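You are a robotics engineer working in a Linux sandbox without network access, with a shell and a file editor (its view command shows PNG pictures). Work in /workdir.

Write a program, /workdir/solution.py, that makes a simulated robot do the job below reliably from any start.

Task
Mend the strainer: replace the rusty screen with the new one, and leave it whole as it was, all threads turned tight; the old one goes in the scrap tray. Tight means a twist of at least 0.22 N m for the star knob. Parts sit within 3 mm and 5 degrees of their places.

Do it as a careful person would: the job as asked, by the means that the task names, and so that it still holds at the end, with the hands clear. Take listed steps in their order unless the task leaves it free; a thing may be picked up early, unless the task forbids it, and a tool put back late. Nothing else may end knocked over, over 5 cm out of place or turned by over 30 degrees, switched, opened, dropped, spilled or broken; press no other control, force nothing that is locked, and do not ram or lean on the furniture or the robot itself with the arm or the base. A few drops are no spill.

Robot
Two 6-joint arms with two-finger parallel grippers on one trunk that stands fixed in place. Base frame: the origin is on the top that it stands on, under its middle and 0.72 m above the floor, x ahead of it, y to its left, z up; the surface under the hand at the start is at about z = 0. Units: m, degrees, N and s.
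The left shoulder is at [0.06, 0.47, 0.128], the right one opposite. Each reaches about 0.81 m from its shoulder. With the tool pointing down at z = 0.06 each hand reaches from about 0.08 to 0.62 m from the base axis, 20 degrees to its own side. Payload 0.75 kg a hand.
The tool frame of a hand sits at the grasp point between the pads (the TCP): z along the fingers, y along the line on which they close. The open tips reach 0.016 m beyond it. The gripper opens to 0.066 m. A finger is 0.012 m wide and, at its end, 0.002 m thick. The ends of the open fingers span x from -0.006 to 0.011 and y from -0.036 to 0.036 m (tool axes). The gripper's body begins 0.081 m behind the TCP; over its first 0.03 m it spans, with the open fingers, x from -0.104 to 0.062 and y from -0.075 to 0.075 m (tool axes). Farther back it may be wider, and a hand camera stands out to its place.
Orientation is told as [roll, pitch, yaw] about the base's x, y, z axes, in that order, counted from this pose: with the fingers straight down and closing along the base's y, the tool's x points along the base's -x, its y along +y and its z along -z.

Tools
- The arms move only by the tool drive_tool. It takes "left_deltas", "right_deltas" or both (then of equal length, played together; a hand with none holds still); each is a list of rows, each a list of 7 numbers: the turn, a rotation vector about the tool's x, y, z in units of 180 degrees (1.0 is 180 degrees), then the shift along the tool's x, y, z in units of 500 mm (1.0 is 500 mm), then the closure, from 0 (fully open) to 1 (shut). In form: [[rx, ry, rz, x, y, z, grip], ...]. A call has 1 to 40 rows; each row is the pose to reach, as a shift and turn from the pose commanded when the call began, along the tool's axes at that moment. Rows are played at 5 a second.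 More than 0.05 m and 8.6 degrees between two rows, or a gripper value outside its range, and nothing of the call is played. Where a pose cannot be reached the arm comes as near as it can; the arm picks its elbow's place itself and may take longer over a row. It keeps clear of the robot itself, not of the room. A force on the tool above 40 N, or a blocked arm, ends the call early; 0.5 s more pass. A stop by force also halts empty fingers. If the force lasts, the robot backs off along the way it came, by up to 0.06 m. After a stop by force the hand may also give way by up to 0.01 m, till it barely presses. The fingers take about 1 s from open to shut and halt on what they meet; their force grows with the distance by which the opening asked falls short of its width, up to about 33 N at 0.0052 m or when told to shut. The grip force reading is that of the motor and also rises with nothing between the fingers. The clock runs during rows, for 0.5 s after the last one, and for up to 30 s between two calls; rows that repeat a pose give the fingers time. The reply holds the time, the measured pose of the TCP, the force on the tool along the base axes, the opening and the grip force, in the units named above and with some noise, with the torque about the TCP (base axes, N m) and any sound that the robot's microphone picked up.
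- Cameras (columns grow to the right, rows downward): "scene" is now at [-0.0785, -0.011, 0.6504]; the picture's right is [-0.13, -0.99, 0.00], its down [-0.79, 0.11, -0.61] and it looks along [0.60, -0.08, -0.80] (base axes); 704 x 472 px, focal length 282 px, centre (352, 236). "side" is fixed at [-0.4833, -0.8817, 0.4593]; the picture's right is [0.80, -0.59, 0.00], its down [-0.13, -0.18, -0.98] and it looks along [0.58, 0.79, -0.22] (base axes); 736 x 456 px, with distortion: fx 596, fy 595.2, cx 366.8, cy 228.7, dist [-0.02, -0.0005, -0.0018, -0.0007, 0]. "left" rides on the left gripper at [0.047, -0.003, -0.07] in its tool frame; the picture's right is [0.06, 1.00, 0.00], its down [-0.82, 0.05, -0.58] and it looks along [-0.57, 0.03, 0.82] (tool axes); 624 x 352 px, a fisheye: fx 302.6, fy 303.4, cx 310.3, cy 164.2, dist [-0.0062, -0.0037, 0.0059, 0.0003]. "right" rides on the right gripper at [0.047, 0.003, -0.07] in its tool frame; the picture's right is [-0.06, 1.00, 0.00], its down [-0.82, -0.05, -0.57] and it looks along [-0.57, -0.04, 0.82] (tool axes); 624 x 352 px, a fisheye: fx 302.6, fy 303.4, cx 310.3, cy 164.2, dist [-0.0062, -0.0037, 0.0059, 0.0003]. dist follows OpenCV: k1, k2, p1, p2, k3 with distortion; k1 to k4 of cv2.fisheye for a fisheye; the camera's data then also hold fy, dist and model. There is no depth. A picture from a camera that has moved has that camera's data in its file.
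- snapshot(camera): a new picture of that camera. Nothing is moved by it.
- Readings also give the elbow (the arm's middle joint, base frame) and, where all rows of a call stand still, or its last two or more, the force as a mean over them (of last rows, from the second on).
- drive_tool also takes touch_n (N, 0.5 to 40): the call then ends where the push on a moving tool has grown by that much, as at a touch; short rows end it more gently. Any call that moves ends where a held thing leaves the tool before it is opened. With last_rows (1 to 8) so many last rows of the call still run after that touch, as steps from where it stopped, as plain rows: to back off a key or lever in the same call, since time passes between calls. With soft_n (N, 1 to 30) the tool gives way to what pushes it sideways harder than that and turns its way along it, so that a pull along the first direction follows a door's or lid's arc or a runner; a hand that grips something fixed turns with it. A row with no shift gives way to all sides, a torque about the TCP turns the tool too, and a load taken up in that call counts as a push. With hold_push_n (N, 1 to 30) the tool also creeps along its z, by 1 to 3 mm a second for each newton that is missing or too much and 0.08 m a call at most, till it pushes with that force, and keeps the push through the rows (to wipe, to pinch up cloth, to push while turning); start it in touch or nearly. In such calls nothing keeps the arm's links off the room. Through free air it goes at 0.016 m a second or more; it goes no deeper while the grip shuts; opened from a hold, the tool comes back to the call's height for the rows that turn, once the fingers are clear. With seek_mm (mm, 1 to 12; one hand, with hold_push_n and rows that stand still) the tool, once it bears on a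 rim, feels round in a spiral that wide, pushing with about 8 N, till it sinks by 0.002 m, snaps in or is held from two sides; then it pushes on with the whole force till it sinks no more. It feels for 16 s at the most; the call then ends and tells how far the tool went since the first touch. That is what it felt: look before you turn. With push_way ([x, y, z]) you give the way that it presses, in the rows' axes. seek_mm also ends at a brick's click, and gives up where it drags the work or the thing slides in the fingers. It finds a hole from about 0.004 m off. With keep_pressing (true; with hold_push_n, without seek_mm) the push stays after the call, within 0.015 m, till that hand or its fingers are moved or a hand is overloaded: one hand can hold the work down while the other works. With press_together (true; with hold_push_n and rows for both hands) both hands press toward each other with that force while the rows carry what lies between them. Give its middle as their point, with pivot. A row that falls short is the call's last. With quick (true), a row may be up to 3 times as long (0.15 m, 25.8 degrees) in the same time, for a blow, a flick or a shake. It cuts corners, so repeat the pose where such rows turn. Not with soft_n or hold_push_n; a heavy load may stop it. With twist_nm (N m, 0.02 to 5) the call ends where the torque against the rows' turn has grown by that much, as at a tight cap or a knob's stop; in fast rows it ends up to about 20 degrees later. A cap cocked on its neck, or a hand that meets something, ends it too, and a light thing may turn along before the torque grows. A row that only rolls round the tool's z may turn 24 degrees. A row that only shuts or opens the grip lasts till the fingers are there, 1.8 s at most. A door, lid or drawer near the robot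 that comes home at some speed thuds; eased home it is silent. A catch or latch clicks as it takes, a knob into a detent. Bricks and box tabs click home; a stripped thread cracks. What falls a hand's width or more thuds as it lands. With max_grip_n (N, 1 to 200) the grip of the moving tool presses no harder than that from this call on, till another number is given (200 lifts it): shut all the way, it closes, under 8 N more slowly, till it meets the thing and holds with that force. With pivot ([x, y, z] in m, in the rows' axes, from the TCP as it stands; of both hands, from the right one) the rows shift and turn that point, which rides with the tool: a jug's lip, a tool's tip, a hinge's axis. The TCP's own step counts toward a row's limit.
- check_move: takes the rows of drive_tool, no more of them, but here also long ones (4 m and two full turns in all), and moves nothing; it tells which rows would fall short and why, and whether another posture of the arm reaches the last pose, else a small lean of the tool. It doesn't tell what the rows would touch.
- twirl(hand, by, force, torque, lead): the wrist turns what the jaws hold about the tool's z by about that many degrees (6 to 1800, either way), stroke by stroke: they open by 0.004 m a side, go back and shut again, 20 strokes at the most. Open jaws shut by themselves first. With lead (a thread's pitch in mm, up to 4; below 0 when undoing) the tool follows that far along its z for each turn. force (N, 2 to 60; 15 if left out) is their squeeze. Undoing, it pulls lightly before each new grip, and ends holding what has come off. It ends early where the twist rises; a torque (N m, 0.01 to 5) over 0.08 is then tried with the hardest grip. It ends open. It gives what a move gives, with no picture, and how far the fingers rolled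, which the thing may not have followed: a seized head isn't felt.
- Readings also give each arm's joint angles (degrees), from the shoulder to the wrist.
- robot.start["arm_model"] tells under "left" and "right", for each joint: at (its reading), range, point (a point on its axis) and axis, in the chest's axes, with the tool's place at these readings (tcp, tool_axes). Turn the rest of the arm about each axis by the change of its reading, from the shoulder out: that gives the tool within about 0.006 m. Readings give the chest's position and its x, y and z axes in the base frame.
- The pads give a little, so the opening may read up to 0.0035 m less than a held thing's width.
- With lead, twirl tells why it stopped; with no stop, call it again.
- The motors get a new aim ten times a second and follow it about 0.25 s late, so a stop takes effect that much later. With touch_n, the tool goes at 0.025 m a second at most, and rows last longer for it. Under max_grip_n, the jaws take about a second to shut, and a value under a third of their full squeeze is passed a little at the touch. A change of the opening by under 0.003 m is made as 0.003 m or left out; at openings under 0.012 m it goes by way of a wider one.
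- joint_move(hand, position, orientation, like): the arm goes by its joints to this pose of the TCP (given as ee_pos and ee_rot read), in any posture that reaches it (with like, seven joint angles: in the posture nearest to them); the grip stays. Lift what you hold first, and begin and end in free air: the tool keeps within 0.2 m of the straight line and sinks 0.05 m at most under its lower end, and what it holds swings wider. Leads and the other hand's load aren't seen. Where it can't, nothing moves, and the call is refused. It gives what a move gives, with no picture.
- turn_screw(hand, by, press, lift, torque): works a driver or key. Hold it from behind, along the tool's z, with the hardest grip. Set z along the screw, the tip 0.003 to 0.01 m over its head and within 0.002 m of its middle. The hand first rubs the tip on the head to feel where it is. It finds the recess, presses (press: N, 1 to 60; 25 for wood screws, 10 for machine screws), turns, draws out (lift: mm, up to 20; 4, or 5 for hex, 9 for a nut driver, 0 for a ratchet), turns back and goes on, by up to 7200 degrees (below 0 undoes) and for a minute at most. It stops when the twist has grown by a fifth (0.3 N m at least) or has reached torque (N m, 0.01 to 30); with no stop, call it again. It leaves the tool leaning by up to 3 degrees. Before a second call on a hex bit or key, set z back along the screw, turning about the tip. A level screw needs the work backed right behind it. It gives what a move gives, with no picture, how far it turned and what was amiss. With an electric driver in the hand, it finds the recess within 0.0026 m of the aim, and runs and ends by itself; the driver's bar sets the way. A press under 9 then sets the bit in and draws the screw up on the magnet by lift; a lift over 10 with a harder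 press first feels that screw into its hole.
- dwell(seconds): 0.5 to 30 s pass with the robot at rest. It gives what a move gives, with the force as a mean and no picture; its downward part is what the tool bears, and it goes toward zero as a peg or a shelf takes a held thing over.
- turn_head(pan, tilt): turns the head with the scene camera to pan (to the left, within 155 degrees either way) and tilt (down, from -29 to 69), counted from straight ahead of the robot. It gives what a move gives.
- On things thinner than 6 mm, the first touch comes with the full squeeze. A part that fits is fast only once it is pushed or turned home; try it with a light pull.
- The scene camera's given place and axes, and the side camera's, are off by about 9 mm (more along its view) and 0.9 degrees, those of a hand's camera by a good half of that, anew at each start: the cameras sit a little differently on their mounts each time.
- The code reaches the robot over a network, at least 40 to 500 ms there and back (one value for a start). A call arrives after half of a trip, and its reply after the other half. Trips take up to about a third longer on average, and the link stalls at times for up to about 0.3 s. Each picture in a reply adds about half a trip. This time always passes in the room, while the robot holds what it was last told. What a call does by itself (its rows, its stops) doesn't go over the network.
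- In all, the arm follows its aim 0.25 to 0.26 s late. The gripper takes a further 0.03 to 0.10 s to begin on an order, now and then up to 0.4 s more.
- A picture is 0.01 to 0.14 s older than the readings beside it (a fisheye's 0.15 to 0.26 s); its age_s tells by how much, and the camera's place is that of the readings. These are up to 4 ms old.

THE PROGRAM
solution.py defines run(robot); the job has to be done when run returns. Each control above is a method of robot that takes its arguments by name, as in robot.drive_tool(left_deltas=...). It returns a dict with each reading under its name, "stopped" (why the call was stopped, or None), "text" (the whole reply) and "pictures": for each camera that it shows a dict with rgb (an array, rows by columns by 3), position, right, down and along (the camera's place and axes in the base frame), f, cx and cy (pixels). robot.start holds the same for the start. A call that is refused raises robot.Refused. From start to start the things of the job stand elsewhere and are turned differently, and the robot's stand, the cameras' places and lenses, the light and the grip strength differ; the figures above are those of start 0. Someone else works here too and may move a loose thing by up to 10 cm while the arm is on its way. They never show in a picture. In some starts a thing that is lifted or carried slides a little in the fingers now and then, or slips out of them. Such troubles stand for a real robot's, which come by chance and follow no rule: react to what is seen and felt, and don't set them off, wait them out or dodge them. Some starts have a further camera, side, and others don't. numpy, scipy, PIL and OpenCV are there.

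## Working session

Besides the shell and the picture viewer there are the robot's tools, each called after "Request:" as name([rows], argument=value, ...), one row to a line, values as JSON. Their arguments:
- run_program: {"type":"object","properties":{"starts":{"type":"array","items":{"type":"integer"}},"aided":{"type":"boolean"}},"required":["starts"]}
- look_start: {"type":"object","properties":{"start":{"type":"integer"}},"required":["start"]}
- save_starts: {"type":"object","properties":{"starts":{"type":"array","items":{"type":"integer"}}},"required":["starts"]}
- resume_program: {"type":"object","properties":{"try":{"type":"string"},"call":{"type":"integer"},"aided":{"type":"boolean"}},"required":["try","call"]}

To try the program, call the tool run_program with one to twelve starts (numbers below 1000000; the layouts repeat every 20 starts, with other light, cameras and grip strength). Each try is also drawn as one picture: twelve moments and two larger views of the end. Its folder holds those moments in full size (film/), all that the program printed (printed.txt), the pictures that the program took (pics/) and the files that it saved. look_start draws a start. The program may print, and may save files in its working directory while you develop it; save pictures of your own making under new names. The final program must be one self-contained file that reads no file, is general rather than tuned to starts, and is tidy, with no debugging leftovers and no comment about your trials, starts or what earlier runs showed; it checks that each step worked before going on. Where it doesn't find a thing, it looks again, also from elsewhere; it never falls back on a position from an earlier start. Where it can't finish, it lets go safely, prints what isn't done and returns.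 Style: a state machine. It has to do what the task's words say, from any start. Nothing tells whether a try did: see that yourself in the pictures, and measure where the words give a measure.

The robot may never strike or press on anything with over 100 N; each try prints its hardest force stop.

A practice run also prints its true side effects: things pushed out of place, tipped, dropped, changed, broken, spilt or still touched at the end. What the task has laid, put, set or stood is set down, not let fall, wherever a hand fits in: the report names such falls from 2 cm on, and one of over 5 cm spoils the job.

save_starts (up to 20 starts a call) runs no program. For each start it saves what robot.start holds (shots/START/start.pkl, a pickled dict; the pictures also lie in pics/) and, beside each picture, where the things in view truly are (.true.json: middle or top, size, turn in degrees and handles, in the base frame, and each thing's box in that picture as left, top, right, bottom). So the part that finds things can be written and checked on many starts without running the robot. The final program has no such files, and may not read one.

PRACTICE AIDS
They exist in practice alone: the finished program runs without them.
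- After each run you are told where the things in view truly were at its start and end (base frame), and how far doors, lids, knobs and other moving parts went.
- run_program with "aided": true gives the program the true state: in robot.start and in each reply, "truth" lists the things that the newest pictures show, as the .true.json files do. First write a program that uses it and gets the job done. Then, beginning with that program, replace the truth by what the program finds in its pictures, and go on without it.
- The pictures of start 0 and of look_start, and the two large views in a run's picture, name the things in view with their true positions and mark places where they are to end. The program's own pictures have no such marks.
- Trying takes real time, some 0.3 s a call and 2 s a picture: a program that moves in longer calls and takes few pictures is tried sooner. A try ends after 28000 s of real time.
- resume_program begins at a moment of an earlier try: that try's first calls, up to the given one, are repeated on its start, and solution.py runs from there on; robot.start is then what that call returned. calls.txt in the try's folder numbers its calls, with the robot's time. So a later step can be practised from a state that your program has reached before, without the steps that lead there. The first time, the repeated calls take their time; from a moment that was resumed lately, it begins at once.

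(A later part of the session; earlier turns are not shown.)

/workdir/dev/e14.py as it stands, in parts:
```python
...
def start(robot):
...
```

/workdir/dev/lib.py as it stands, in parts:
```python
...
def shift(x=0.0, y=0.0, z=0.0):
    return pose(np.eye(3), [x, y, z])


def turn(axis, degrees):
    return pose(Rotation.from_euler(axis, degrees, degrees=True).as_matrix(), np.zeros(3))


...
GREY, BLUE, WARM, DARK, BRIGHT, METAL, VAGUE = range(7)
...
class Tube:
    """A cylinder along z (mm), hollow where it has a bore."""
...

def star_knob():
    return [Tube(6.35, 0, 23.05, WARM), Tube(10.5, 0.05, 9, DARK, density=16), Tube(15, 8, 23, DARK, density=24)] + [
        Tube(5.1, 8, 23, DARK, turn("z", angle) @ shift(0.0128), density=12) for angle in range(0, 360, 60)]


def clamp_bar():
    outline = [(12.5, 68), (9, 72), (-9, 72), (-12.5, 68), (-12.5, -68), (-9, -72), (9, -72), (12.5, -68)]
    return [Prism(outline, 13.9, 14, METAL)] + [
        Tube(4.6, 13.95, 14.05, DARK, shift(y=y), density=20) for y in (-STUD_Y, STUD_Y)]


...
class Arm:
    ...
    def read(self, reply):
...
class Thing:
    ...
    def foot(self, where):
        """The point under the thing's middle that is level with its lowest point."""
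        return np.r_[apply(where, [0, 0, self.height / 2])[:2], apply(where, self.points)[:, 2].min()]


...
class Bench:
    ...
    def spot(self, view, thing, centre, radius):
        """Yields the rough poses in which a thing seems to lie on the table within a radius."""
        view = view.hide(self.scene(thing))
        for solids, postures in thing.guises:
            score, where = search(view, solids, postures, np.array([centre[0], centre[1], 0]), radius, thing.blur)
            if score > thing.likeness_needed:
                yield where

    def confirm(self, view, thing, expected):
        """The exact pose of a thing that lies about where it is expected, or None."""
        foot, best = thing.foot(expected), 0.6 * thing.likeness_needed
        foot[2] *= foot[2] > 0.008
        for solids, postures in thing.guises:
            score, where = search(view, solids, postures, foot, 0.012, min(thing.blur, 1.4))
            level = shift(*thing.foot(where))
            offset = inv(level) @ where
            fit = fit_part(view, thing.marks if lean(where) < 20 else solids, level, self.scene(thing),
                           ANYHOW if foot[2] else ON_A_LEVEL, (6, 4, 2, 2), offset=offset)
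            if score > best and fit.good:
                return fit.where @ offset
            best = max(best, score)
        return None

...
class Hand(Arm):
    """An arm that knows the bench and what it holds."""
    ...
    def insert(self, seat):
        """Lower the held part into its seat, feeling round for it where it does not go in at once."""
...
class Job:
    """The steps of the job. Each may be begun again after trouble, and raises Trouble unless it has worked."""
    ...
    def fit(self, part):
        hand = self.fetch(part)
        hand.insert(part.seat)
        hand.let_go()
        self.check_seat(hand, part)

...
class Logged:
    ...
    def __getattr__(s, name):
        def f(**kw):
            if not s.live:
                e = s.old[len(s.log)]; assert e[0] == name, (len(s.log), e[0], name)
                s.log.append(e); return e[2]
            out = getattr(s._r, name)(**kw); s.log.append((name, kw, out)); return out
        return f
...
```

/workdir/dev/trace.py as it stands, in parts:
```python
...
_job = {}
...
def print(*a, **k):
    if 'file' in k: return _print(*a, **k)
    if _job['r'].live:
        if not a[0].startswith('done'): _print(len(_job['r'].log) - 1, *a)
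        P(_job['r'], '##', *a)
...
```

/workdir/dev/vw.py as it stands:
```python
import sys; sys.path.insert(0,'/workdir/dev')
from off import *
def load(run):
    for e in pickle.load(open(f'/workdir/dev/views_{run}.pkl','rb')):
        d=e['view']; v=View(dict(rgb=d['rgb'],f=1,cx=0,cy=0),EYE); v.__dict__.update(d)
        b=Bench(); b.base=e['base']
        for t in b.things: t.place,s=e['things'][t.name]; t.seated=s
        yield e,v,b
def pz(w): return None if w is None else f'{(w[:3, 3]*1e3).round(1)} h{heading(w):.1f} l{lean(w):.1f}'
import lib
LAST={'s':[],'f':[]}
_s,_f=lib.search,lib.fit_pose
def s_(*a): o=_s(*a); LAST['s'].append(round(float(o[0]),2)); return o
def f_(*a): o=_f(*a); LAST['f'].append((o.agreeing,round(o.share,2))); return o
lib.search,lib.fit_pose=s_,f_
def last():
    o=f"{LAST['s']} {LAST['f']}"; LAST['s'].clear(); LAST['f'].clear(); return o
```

View /workdir/view/a.png

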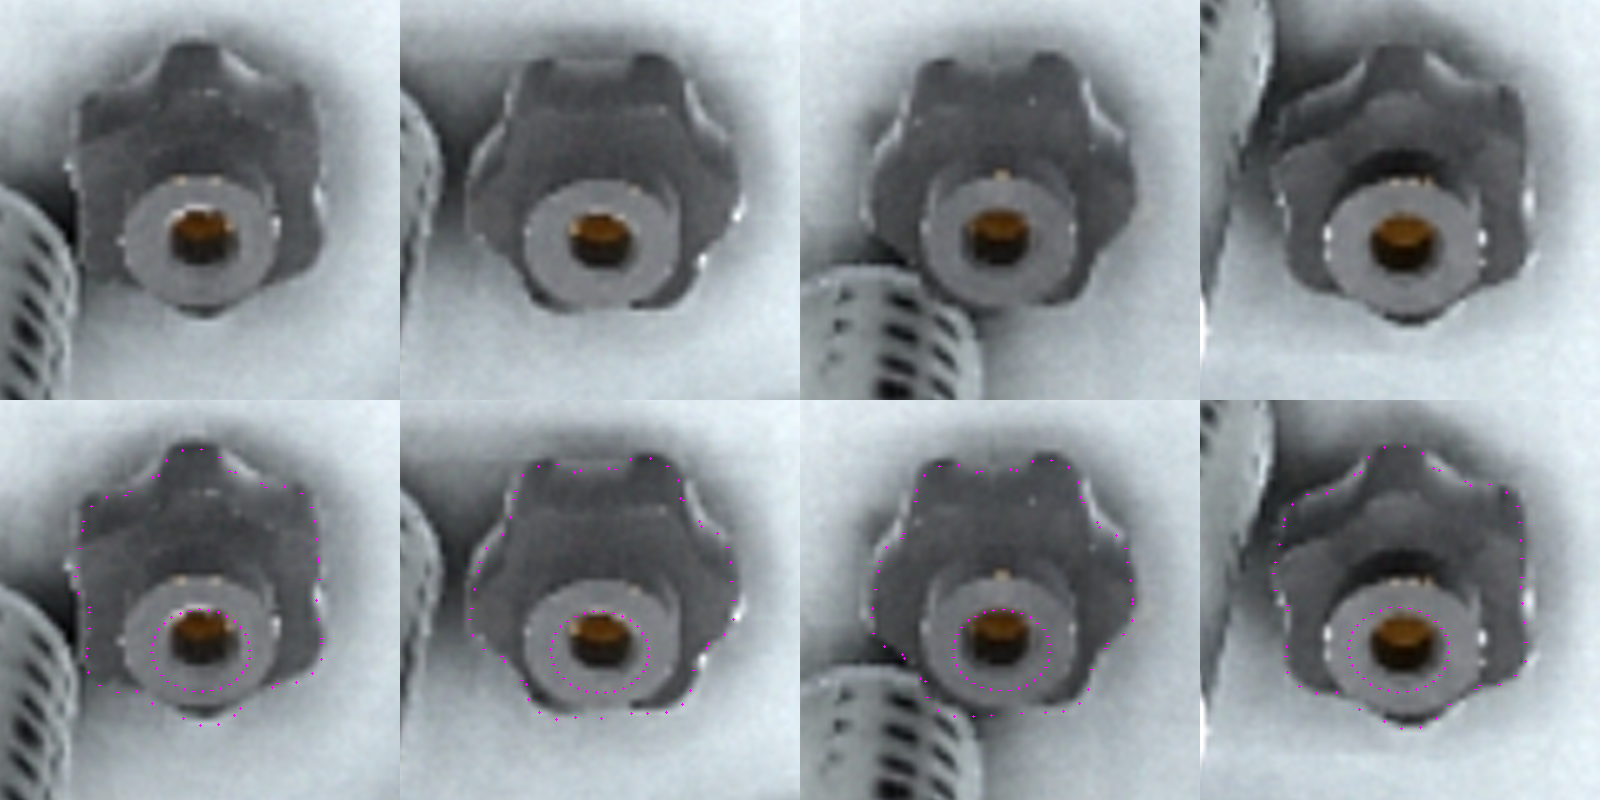

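```bash
cd /workdir; python3 - <<'E'
import sys; sys.path.insert(0,'/workdir/dev'); from ed import *
f='src/c_parts.py'
cut(f,'def star_knob','def clamp_bar','''def star_knob():
    lobes = [Tube(5.1, 8, 23, DARK, turn("z", angle) @ shift(0.0128), density=12) for angle in range(0, 360, 60)]
    return lobes + [Tube(15, 8, 23, DARK, density=24), Tube(6.35, 22, 23.05, WARM),
                    Tube(10, 0.05, 9, DARK, density=16), Tube(10.05, 0, 0.1, GREY, bore=4.3, density=16)]


''')
f='src/f_bench.py'
sub(f,'''            if score > best and fit.good:''','''            if score > best and fit.good and (fit.share > 0.75 or not foot[2]):''')
E
cat > dev/inject.py <<'E'
# ---- dev fault injection: the fingers are opened by chance during a carry
import random
_inj = dict(left=None, n=0)
_lift = Hand.lift
def _planned_lift(s, part):
    if 'rng' not in _inj: _inj['rng'] = random.Random(int(np.abs(np.array(s.robot.start['left_ee_pos'])).sum() * 1e5) + SEED)
    r = _inj['rng']; p = CHANCE.get(part.name.split()[-1], 0)
    _inj['left'] = r.uniform(0.01, 0.16) if r.random() < p and _inj['n'] < MOST and not _inj.get('busy') else None
    return _lift(s, part)
Hand.lift = _planned_lift
_pio = Job.put_in_order
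def _put_in_order(s, *a):
    _inj['busy'] = True
    try: return _pio(s, *a)
    finally: _inj['busy'] = False
Job.put_in_order = _put_in_order
def _drive_tool(s, **kw):
    key = 'left_deltas' if 'left_deltas' in kw else 'right_deltas'; h = _job['job'].hands[key[0] == 'r']
    if _inj['left'] is not None and h.held:
        rows = kw[key]; P_ = np.vstack([np.zeros(3), np.array(rows)[:, 3:6] * 0.5]); d = np.cumsum(norm(np.diff(P_, axis=0), axis=1))
        if d[-1] > _inj['left']:
            k = int(np.argmax(d > _inj['left'])); rows = [list(x) for x in rows] + [list(rows[-1]) for _ in range(min(7, 40 - len(rows)))]
            for x in rows[k:k + 3]: x[6] = max(0.0, 1 - (h.held.width + 0.014) / 0.066)
            kw[key] = rows; _inj['left'] = None; _inj['n'] += 1; print('INJECT', h.held.name, 'row', k, 'of', len(rows))
        else: _inj['left'] -= d[-1]
    return Logged.__getattr__(s, 'drive_tool')(**kw)
Logged.drive_tool = _drive_tool
SEED, MOST, CHANCE = 0, 4, dict(knob=0.6, bar=0.5, cover=0.25, screen=0.25)
E
cat > mk.sh <<'E'
#!/bin/bash
# usage: mk.sh [dev files to append]
cd /workdir
if [ -n "$1" ]; then cat src/[a-z]_*.py dev/hook.py "$@" > solution.py; else cat src/[a-z]_*.py > solution.py; fi
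cat src/[a-z]_*.py dev/hook.py > dev/lib.py
python3 -c "import ast;ast.parse(open('solution.py').read())"
E
./mk.sh dev/trace.py
cat > /tmp/t2.py <<'E'
import sys; sys.path.insert(0,'/workdir/dev')
from vw import *
import time
for e,v,b in load('020_start7'):
    if e['call'] in (150,153,156,159):
        k=b.knobs[0]; t0=time.time(); g=k.place
        f=b.confirm(v,k,g); print(e['call'],pz(g),pz(f),last(),'%.1f'%(time.time()-t0))
    if e['call'] in (147,144,142,140):
        k=b.knobs[0]; t0=time.time(); k.place=None
        c={147:(-.16,0),144:(.16,-.16),142:(0,-.16),140:(-.16,-.16)}[e['call']]
        print(e['call'],[pz(x) for x in b.spot(v,k,c,.2)],last(),'%.1f'%(time.time()-t0))
for run in ('020_start0','020_start9'):
  for e,v,b in load(run):
    for t in b.things[:6]:
        if t.place is not None and not t.seated and norm((t.place-e['tool'])[:2,3])<.06:
            f=b.confirm(v,t,t.place); print(e['call'],t.name,None if f is None else pz(inv(t.place)@f),last())
E
python3 /tmp/t2.py
```

```text
140 ['[-168.7 -119.7   16.4] h165.0 l90.0'] [0.22, 0.42] [] 32.0
142 ['[ 24.1 -57.6  16.4] h135.0 l90.0'] [0.16, 0.43] [] 30.3
144 ['[33.3  1.2 16.4] h-165.0 l90.0'] [0.14, 0.44] [] 24.7
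147 ['[-102.1   50.7    0. ] h10.0 l0.0', '[-102.1   50.7   22.9] h-170.0 l180.0'] [0.6, 0.74] [] 32.7
150 [-104.5   50.7    0. ] h10.0 l0.0 [-102.    52.4   22.8] h-171.8 l179.9 [0.38, 0.64] [(6, 0.18), (95, 0.79)] 1.8
153 [-104.5   55.3    0. ] h10.0 l0.0 [-102.    51.8   22.8] h-173.7 l179.9 [0.41, 0.77] [(6, 0.18), (97, 0.78)] 1.8
156 [-104.5   55.3    0. ] h10.0 l0.0 [-102.    51.7   22.9] h-173.2 l179.9 [0.45, 0.79] [(7, 0.21), (95, 0.77)] 1.8
159 [-101.4   53.8    0. ] h10.0 l0.0 [-102.3   51.1   23. ] h-174.4 l179.9 [0.39, 0.65] [(8, 0.24), (91, 0.78)] 1.8
74 right star knob [ 0.1 -0.1 -0.1] h-0.1 l0.0 [0.68] [(34, 1.0)]
136 left star knob [-0.3  0.5 -0.1] h-0.2 l0.0 [0.68] [(34, 1.0)]
155 clamp bar [-0.   0.3  0.9] h-0.0 l0.2 [0.61] [(141, 0.98)]
167 cover [ 1.4  0.1 -0. ] h-15.3 l0.1 [0.95] [(75, 1.0)]
195 new screen [-3.2 -1.9  0.7] h0.0 l0.1 [0.92] [(223, 1.0)]
198 new screen [-0.2 -1.  -0.5] h-0.0 l0.1 [0.91] [(217, 0.98)]
216 cover [-0.8 -0.6 -0.1] h-15.3 l0.1 [0.94] [(82, 1.0)]
219 cover [ 0.1  0.4 -0. ] h-15.3 l0.1 [0.94] [(78, 1.0)]
240 left star knob [ 2.8 -1.4  0.2] h-0.2 l0.0 [0.59] [(33, 1.0)]
240 clamp bar [-1.3 -3.1 -0.2] h0.1 l0.2 [0.95] [(232, 1.0)]
243 clamp bar [ 0.5  0.8 -0.3] h-0.1 l0.2 [0.62] [(145, 0.99)]
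262 left star knob [ 2.6 -1.   0.2] h-0.2 l0.0 [0.77] [(34, 1.0)]
265 left star knob [ 0.3  0.4 -0.4] h-0.2 l0.1 [0.79] [(34, 1.0)]
375 right star knob [ 4.6 -2.   0.2] h-0.1 l0.0 [0.64] [(34, 1.0)]
378 right star knob [ 0.3 -0.2 -0.3] h-0.1 l0.1 [0.65] [(34, 1.0)]
12 new screen [0.6 0.1 0.1] h0.0 l0.0 [0.43] [(96, 0.98)]
84 right star knob [-0.1  0.2 -0.3] h59.4 l0.0 [0.68] [(34, 1.0)]
140 left star knob [ 0.1  1.1 -0. ] h59.7 l0.0 [0.66] [(34, 1.0)]
153 clamp bar [ 1.3 -0.3  1.3] h0.0 l0.2 [0.62] [(146, 1.0)]
167 cover [0.3 0.2 0. ] h-15.2 l0.0 [0.94] [(78, 1.0)]
176 new screen [0.1 0.1 0.2] h-0.0 l0.0 [0.94] [(216, 0.99)]
195 new screen [0.2 0.2 0.2] h0.0 l0.0 [0.95] [(208, 1.0)]
198 new screen [ 0.4 -0.2 -0.4] h0.0 l0.0 [0.84] [(185, 0.92)]
222 cover [-0.2  0.3 -0. ] h-15.1 l0.0 [0.95] [(86, 1.0)]
225 cover [ 0.1 -0.7 -0.3] h-15.2 l0.0 [0.95] [(84, 1.0)]
243 clamp bar [-0.2  0.4 -0.8] h0.1 l0.2 [0.95] [(232, 1.0)]
246 clamp bar [ 0.3 -0.1 -0.5] h-0.0 l0.3 [0.61] [(137, 0.98)]
266 left star knob [-1.1 -0.   0.2] h59.7 l0.0 [0.77] [(34, 1.0)]
266 right star knob None [0.07, 0.19] [(0, 0.0), (2, 0.11)]
269 left star knob [ 0.8 -0.2 -0.6] h59.7 l0.1 [0.78] [(34, 1.0)]
339 right star knob [-1.4 -0.1  0.4] h59.4 l0.0 [0.76] [(34, 1.0)]
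342 right star knob [ 0.5  0.3 -0.3] h59.4 l0.1 [0.76] [(34, 1.0)]
```

```bash
cd /workdir && cat mk.sh && wc -l src/* dev/*.py | tail -80 && ls runs | tail -20
```

```text
#!/bin/bash
# usage: mk.sh [dev files to append]
cd /workdir
if [ -n "$1" ]; then cat src/[a-z]_*.py dev/hook.py "$@" > solution.py; else cat src/[a-z]_*.py > solution.py; fi
cat src/[a-z]_*.py dev/hook.py > dev/lib.py
python3 -c "import ast;ast.parse(open('solution.py').read())"
    94 src/a_geometry.py
   117 src/b_solids.py
    79 src/c_parts.py
   269 src/d_vision.py
   262 src/e_arm.py
   188 src/f_bench.py
   402 src/g_hand.py
   348 src/h_job.py
    39 dev/ba.py
    34 dev/base.py
     8 dev/calls.py
    14 dev/e1.py
    20 dev/e10.py
    25 dev/e11.py
    21 dev/e12.py
    70 dev/e13.py
   125 dev/e14.py
    19 dev/e2.py
    24 dev/e3.py
    23 dev/e4.py
    19 dev/e5.py
    13 dev/e6.py
    21 dev/e7.py
    33 dev/e8.py
    53 dev/e9.py
     4 dev/ed.py
    28 dev/geo.py
    21 dev/grab.py
    35 dev/hook.py
    28 dev/inject.py
    31 dev/kin.py
  1794 dev/lib.py
   116 dev/model.py
    18 dev/mont.py
    26 dev/off.py
    18 dev/rep.py
    12 dev/t1.py
    65 dev/t10.py
    13 dev/t11.py
    19 dev/t12.py
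    18 dev/t13.py
    12 dev/t14.py
     4 dev/t15.py
     7 dev/t16.py
    14 dev/t17.py
    10 dev/t18.py
     9 dev/t19.py
    18 dev/t2.py
     5 dev/t20.py
    18 dev/t21.py
    17 dev/t22.py
    30 dev/t23.py
    15 dev/t24.py
    23 dev/t25.py
    13 dev/t26.py
    12 dev/t27.py
     8 dev/t28.py
    46 dev/t3.py
    16 dev/t30.py
    19 dev/t31.py
    14 dev/t32.py
     9 dev/t33.py
    12 dev/t4.py
    10 dev/t5.py
    15 dev/t6.py
    12 dev/t7.py
    20 dev/t8.py
     7 dev/t9.py
    66 dev/trace.py
    45 dev/vis.py
    17 dev/vw.py
    41 dev/x1.py
  5130 total
019_start13
019_start14
019_start3
019_start4
019_start5
019_start6
019_start7
019_start9
020_start0
020_start15
020_start16
020_start17
020_start18
020_start19
020_start2
020_start4
020_start5
020_start6
020_start7
020_start9
```

```bash
cd /workdir && cat src/a_geometry.py src/b_solids.py src/c_parts.py
```

```text
import copy
import enum
import itertools
from functools import partial

import cv2
import numpy as np
from numpy.linalg import inv, norm
from scipy.spatial.transform import Rotation

# ---------------------------------------------------------------- poses

MM = 0.001
EYE = np.eye(4)
POINTING_DOWN = np.diag([-1.0, 1.0, -1.0])


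def pose(rotation, position):
    matrix = np.eye(4)
    matrix[:3, :3], matrix[:3, 3] = rotation, position
    return matrix


def shift(x=0.0, y=0.0, z=0.0):
    return pose(np.eye(3), [x, y, z])


def turn(axis, degrees):
    return pose(Rotation.from_euler(axis, degrees, degrees=True).as_matrix(), np.zeros(3))


def from_vector(vector):
    """The pose of a rotation vector followed by a position."""
    return pose(Rotation.from_rotvec(vector[:3]).as_matrix(), vector[3:])


def to_vector(matrix):
    return np.r_[Rotation.from_matrix(matrix[:3, :3]).as_rotvec(), matrix[:3, 3]]


def from_axes(axes, position):
    u, _, vt = np.linalg.svd(np.array(axes, float).T)
    return pose(u @ vt, position)


def apply(matrix, points):
    return np.asarray(points) @ matrix[:3, :3].T + matrix[:3, 3]


def above(position, yaw):
    """A tool pose with the fingers straight down."""
    return shift(*position) @ turn("z", yaw) @ pose(POINTING_DOWN, np.zeros(3))


def raised(matrix, height):
    return shift(z=height) @ matrix


def heading(matrix):
    """The yaw of a part or a tool in degrees, read from its y axis."""
    return np.degrees(np.arctan2(-matrix[0, 1], matrix[1, 1]))


def lean(matrix):
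    """The angle in degrees between a pose's z axis and straight up."""
    return np.degrees(np.arccos(np.clip(matrix[2, 2], -1, 1)))


def wrap(angle, period=360.0):
    return (angle + period / 2) % period - period / 2


def between(start, end, share):
    swing = Rotation.from_matrix(start[:3, :3].T @ end[:3, :3]).as_rotvec()
    return pose(start[:3, :3] @ Rotation.from_rotvec(swing * share).as_matrix(),
                start[:3, 3] + share * (end[:3, 3] - start[:3, 3]))


def disc(radius, step):
    """Level offsets on a square grid within a radius."""
    axis = np.arange(-int(radius / step), int(radius / step) + 1) * step
    grid = np.stack(np.meshgrid(axis, axis, [0.0]), -1).reshape(-1, 3)
    return grid[norm(grid, axis=1) <= radius + 1e-9]


def sigmas(degrees, millimetres):
    return np.r_[np.radians(np.broadcast_to(degrees, 3)), np.broadcast_to(millimetres, 3) * MM]


def jacobian(function, size):
    base = function(np.zeros(size))
    return base, np.stack([(function(step) - base) / 1e-6 for step in 1e-6 * np.eye(size)], -1)


# ---------------------------------------------------------------- solids

# How a surface looks. METAL may be lighter or darker than GREY. No edge next to a VAGUE surface is used.
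GREY, BLUE, WARM, DARK, BRIGHT, METAL, VAGUE = range(7)


def line(start, end, count):
    """Points along a segment, and its direction at each."""
    start, end = np.asarray(start, float), np.asarray(end, float)
    share = (np.arange(count)[:, None] + 0.5) / max(count, 1)
    return start + share * (end - start), np.tile((end - start) / norm(end - start), (count, 1))


def joined(pieces):
    return tuple(np.concatenate(column) for column in zip(*pieces))


class Prism:
    """A convex outline (anticlockwise, mm) drawn out along z."""

    def __init__(self, outline, low, high, look, place=EYE, spacing=5):
        self.look, self.place = look, place
        corners, low, high = np.asarray(outline) * MM, low * MM, high * MM
        following = np.roll(corners, -1, 0)
        outward = (following - corners)[:, ::-1] * [1, -1] / norm(following - corners, axis=1, keepdims=True)
        self.normals = np.vstack([np.c_[outward, np.zeros(len(corners))], [0, 0, 1], [0, 0, -1]])
        self.offsets = np.r_[(outward * corners).sum(1), high, -low]
        ends = [pair for a, b in zip(corners, following) for pair in (
            ([*a, low], [*b, low]), ([*a, high], [*b, high]), ([*a, low], [*a, high]))]
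        self.samples = joined([line(a, b, int(norm(np.subtract(a, b)) / (spacing * MM) + 0.7)) for a, b in ends])

    def edges(self, eye):
        return self.samples

    def distance(self, points):
        return (points @ self.normals.T - self.offsets).max(1)

    def hit(self, eye, rays):
        slope = rays @ self.normals.T
        reach = (self.offsets - self.normals @ eye) / np.where(slope == 0, 1e-15, slope)
        near, far = np.where(slope < 0, reach, 0).max(1), np.where(slope >= 0, reach, np.inf).min(1)
        return np.where(near < far, near, np.inf)


class Tube:
    """A cylinder along z (mm), hollow where it has a bore."""

    def __init__(self, radius, low, high, look, place=EYE, bore=0.0, density=32):
        self.radius, self.low, self.high, self.bore = radius * MM, low * MM, high * MM, bore * MM
        self.look, self.place, self.density = look, place, density
        angle = (np.arange(density) + 0.5) * 2 * np.pi / density
        circle = np.c_[np.cos(angle), np.sin(angle), 0 * angle]
        self.rims = [(circle * r + [0, 0, z], np.cross([0, 0, 1], circle))
                     for r in (self.radius, self.bore) if r for z in (self.low, self.high)]

    def edges(self, eye):
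        spread = np.arccos(self.radius / max(self.radius, norm(eye[:2])))
        flanks = [self.radius * np.array([np.cos(angle), np.sin(angle)])
                  for angle in np.arctan2(eye[1], eye[0]) + np.array([-spread, spread])]
        return joined(self.rims + [line([*xy, self.low], [*xy, self.high], max(2, self.density // 4))
                                   for xy in flanks])

    def distance(self, points):
        across = norm(points[:, :2], axis=1)
        outside = np.c_[np.maximum(across - self.radius, self.bore - across if self.bore else -np.inf),
                        np.maximum(points[:, 2] - self.high, self.low - points[:, 2])]
        return norm(np.maximum(outside, 0), axis=1) + np.minimum(outside.max(1), 0)

    def hit(self, eye, rays):
        a, b = (rays[:, :2] ** 2).sum(1) + 1e-15, rays[:, :2] @ eye[:2]

        def span(radius):
            root = np.sqrt(np.maximum(b * b - a * (eye[:2] @ eye[:2] - radius ** 2), 0))
            return (-b - root) / a, (-b + root) / a

        rise = np.where(rays[:, 2] == 0, 1e-15, rays[:, 2])
        low, high = (self.low - eye[2]) / rise, (self.high - eye[2]) / rise
        enter, leave = span(self.radius)
        near = np.maximum(np.maximum(np.minimum(low, high), enter), 0)
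        far = np.minimum(np.maximum(low, high), leave)
        if self.bore:
            enter, leave = span(self.bore)
            near = np.where((near > enter) & (near < leave), leave, near)
        return np.where(near < far, near, np.inf)


def rectangle(x, y, y_low=None):
    y_low = -y if y_low is None else y_low
    return [(-x, y_low), (x, y_low), (x, y), (-x, y)]


def hexagon(radius):
    return [(radius * np.cos(angle), radius * np.sin(angle)) for angle in np.arange(6) * np.pi / 3]


def placed(solids, where=EYE):
    return [(solid, where @ solid.place) for solid in solids]


def cast(scene, eye, rays):
    """The distance to, and the look of, what each ray meets first."""
    depth, look = np.full(len(rays), np.inf), np.full(len(rays), GREY)
    for solid, where in scene:
        reach = solid.hit((eye - where[:3, 3]) @ where[:3, :3], rays @ where[:3, :3])
        look[reach < depth] = solid.look
        depth = np.minimum(depth, reach)
    return depth, look


def edge_samples(scene, eye):
    pieces = []
    for solid, where in scene:
        points, directions = solid.edges((eye - where[:3, 3]) @ where[:3, :3])
        pieces.append((apply(where, points), directions @ where[:3, :3].T))
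    return joined(pieces)


# ---------------------------------------------------------------- the strainer and its parts

STUD_Y = 0.056


def strainer_body():
    solids = [Prism(rectangle(44.2, 58.9), 0.5, 10.3, BLUE), Tube(25, 10, 45, BLUE, density=4),
              Tube(39.7, 44.7, 62.4, BLUE, bore=34, density=72), Tube(35, 44.7, 55, BLUE, density=4),
              Tube(31.5, 55, 56.5, VAGUE, density=4)]
    for side in (turn("z", 0), turn("z", 180)):
        pipe = side @ shift(z=0.0302) @ turn("x", -90)
        solids += [Prism(hexagon(7.15), 10.3, 13.9, GREY, side @ shift(x, 0.048), 4) for x in (-0.0338, 0.0338)]
        solids += [Tube(18.15, 20, 62, BLUE, pipe), Tube(13.5, 62, 112, GREY, pipe),
                   Prism(hexagon(20.85), 85.15, 104.6, WARM, pipe, 4),
                   Prism(rectangle(10.9, 67, 36), 43, 54.8, BLUE, side),
                   Tube(8.5, 54.8, 93, VAGUE, side @ shift(y=STUD_Y), density=4),
                   Tube(4.5, 93, 121, VAGUE, side @ shift(y=STUD_Y), density=4)]
    return solids


def star_knob():
    lobes = [Tube(5.1, 8, 23, DARK, turn("z", angle) @ shift(0.0128), density=12) for angle in range(0, 360, 60)]
    return lobes + [Tube(15, 8, 23, DARK, density=24), Tube(6.35, 22, 23.05, WARM),
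                    Tube(10, 0.05, 9, DARK, density=16), Tube(10.05, 0, 0.1, GREY, bore=4.3, density=16)]


def clamp_bar():
    outline = [(12.5, 68), (9, 72), (-9, 72), (-12.5, 68), (-12.5, -68), (-9, -72), (9, -72), (12.5, -68)]
    return [Prism(outline, 13.9, 14, METAL)] + [
        Tube(4.6, 13.95, 14.05, DARK, shift(y=y), density=20) for y in (-STUD_Y, STUD_Y)]


BODY = strainer_body()
KNOB_RING = [Tube(6.35, 10, 23.1, WARM), Tube(12, 0, 23.05, GREY, density=4)]
KNOB = star_knob()
BAR = clamp_bar()
BAR_HULL = [Prism(rectangle(12.7, 72.2), 0, 14.2, VAGUE, spacing=12)]
COVER = [Tube(31.9, 9, 10, WARM, density=48), Tube(30.2, 0, 9, WARM, density=48),
         Tube(23.2, 10, 35.3, WARM, density=40), Tube(21.9, 35, 37, WARM, density=40)]
COVER_HULL = [Tube(32.2, 0, 10.3, VAGUE, density=16), Tube(23.5, 10, 37, VAGUE, density=12)]
NEW_SCREEN = [Tube(17.7, 66.9, 67, BRIGHT, bore=15.5, density=48), Tube(17.6, 0, 66.9, GREY, bore=15.6, density=4),
              Tube(15.6, 25, 66.9, DARK, bore=15.5, density=4)]
NEW_SCREEN_LYING = [Tube(17.6, 0, 67, METAL)]
RUSTY_SCREEN = [Tube(17.5, 0, 67, WARM)]
TRAY = [Prism(rectangle(65, 75), 0, 30, WARM, spacing=10)]
TRAY_HULL = [Prism(rectangle(66, 76), 0, 31, VAGUE, spacing=20)]
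LEAFLET = [Prism([(-96.5, 0), (-96, 0), (55.5, 265), (55, 265)], -210, 210, BRIGHT, turn("x", 90), 12)]
LEAFLET_HULL = [Prism([(-96.5, 0), (96.5, 0), (55, 265)], -210, 210, VAGUE, turn("x", 90), 12)]
TABLE_STARTS = -0.04
ROBOT_FOOT = [Tube(50, 0, 52, VAGUE, density=12), Tube(38, 50, 105, VAGUE, density=12),
              Tube(20, 0, 520, VAGUE, shift(z=0.1) @ turn("y", -17), density=12)] + [
    Tube(radius, 0, height, VAGUE, shift(0.06, y), density=12)
    for y in (-0.47, 0.47) for radius, height in ((115, 25), (75, 180))]
PALM = edge_samples(placed([
    Prism(rectangle(30, 75), -125, -81, VAGUE, spacing=15), Prism(rectangle(25, 25), -100, -58, VAGUE, shift(0.05), 15),
    Prism(rectangle(83, 35), -125, -81, VAGUE, shift(-0.021), 15), Tube(45, -230, -125, VAGUE, density=12)]),
    np.ones(3))[0]


def hand_points(width):
    """Points on the outside of the gripper, in the tool frame."""
    sections = [[(x, y, z) for x in xs for y in (0, thickness)] for xs, thickness, z in (
        ((-2, 9), 2.5, 16), ((-12, 16), 18, -18), ((-27, 28), 42, -58))]
    finger = np.vstack([np.linspace(a, b, 4).reshape(-1, 3) for a, b in zip(sections, sections[1:])]) * MM
    return np.vstack([PALM] + [(finger + [0, width / 2, 0]) * [1, side, 1] for side in (-1, 1)])


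def finger_edges(width):
    """Points on the fingers' outline in the tool frame, with directions that keep the finger on one side."""
    pieces = []
    for side in (-1, 1):
        near, far, root, corner, back = (np.array([x, side * (width / 2 / MM + y), z]) * MM for x, y, z in (
            (4.87, 0, 16), (-1.19, 0, 16), (-15.51, 3.92, -25), (8.68, 2.08, 16), (13.99, 13.2, -10)))
        for a, b, count in ((back, corner, 16), (near, far, 8), (far, root, 24)):
            points, directions = line(a + (b - a) / 10, b - (b - a) / 10, count)
            pieces.append((points, directions * side))
    return joined(pieces)
```

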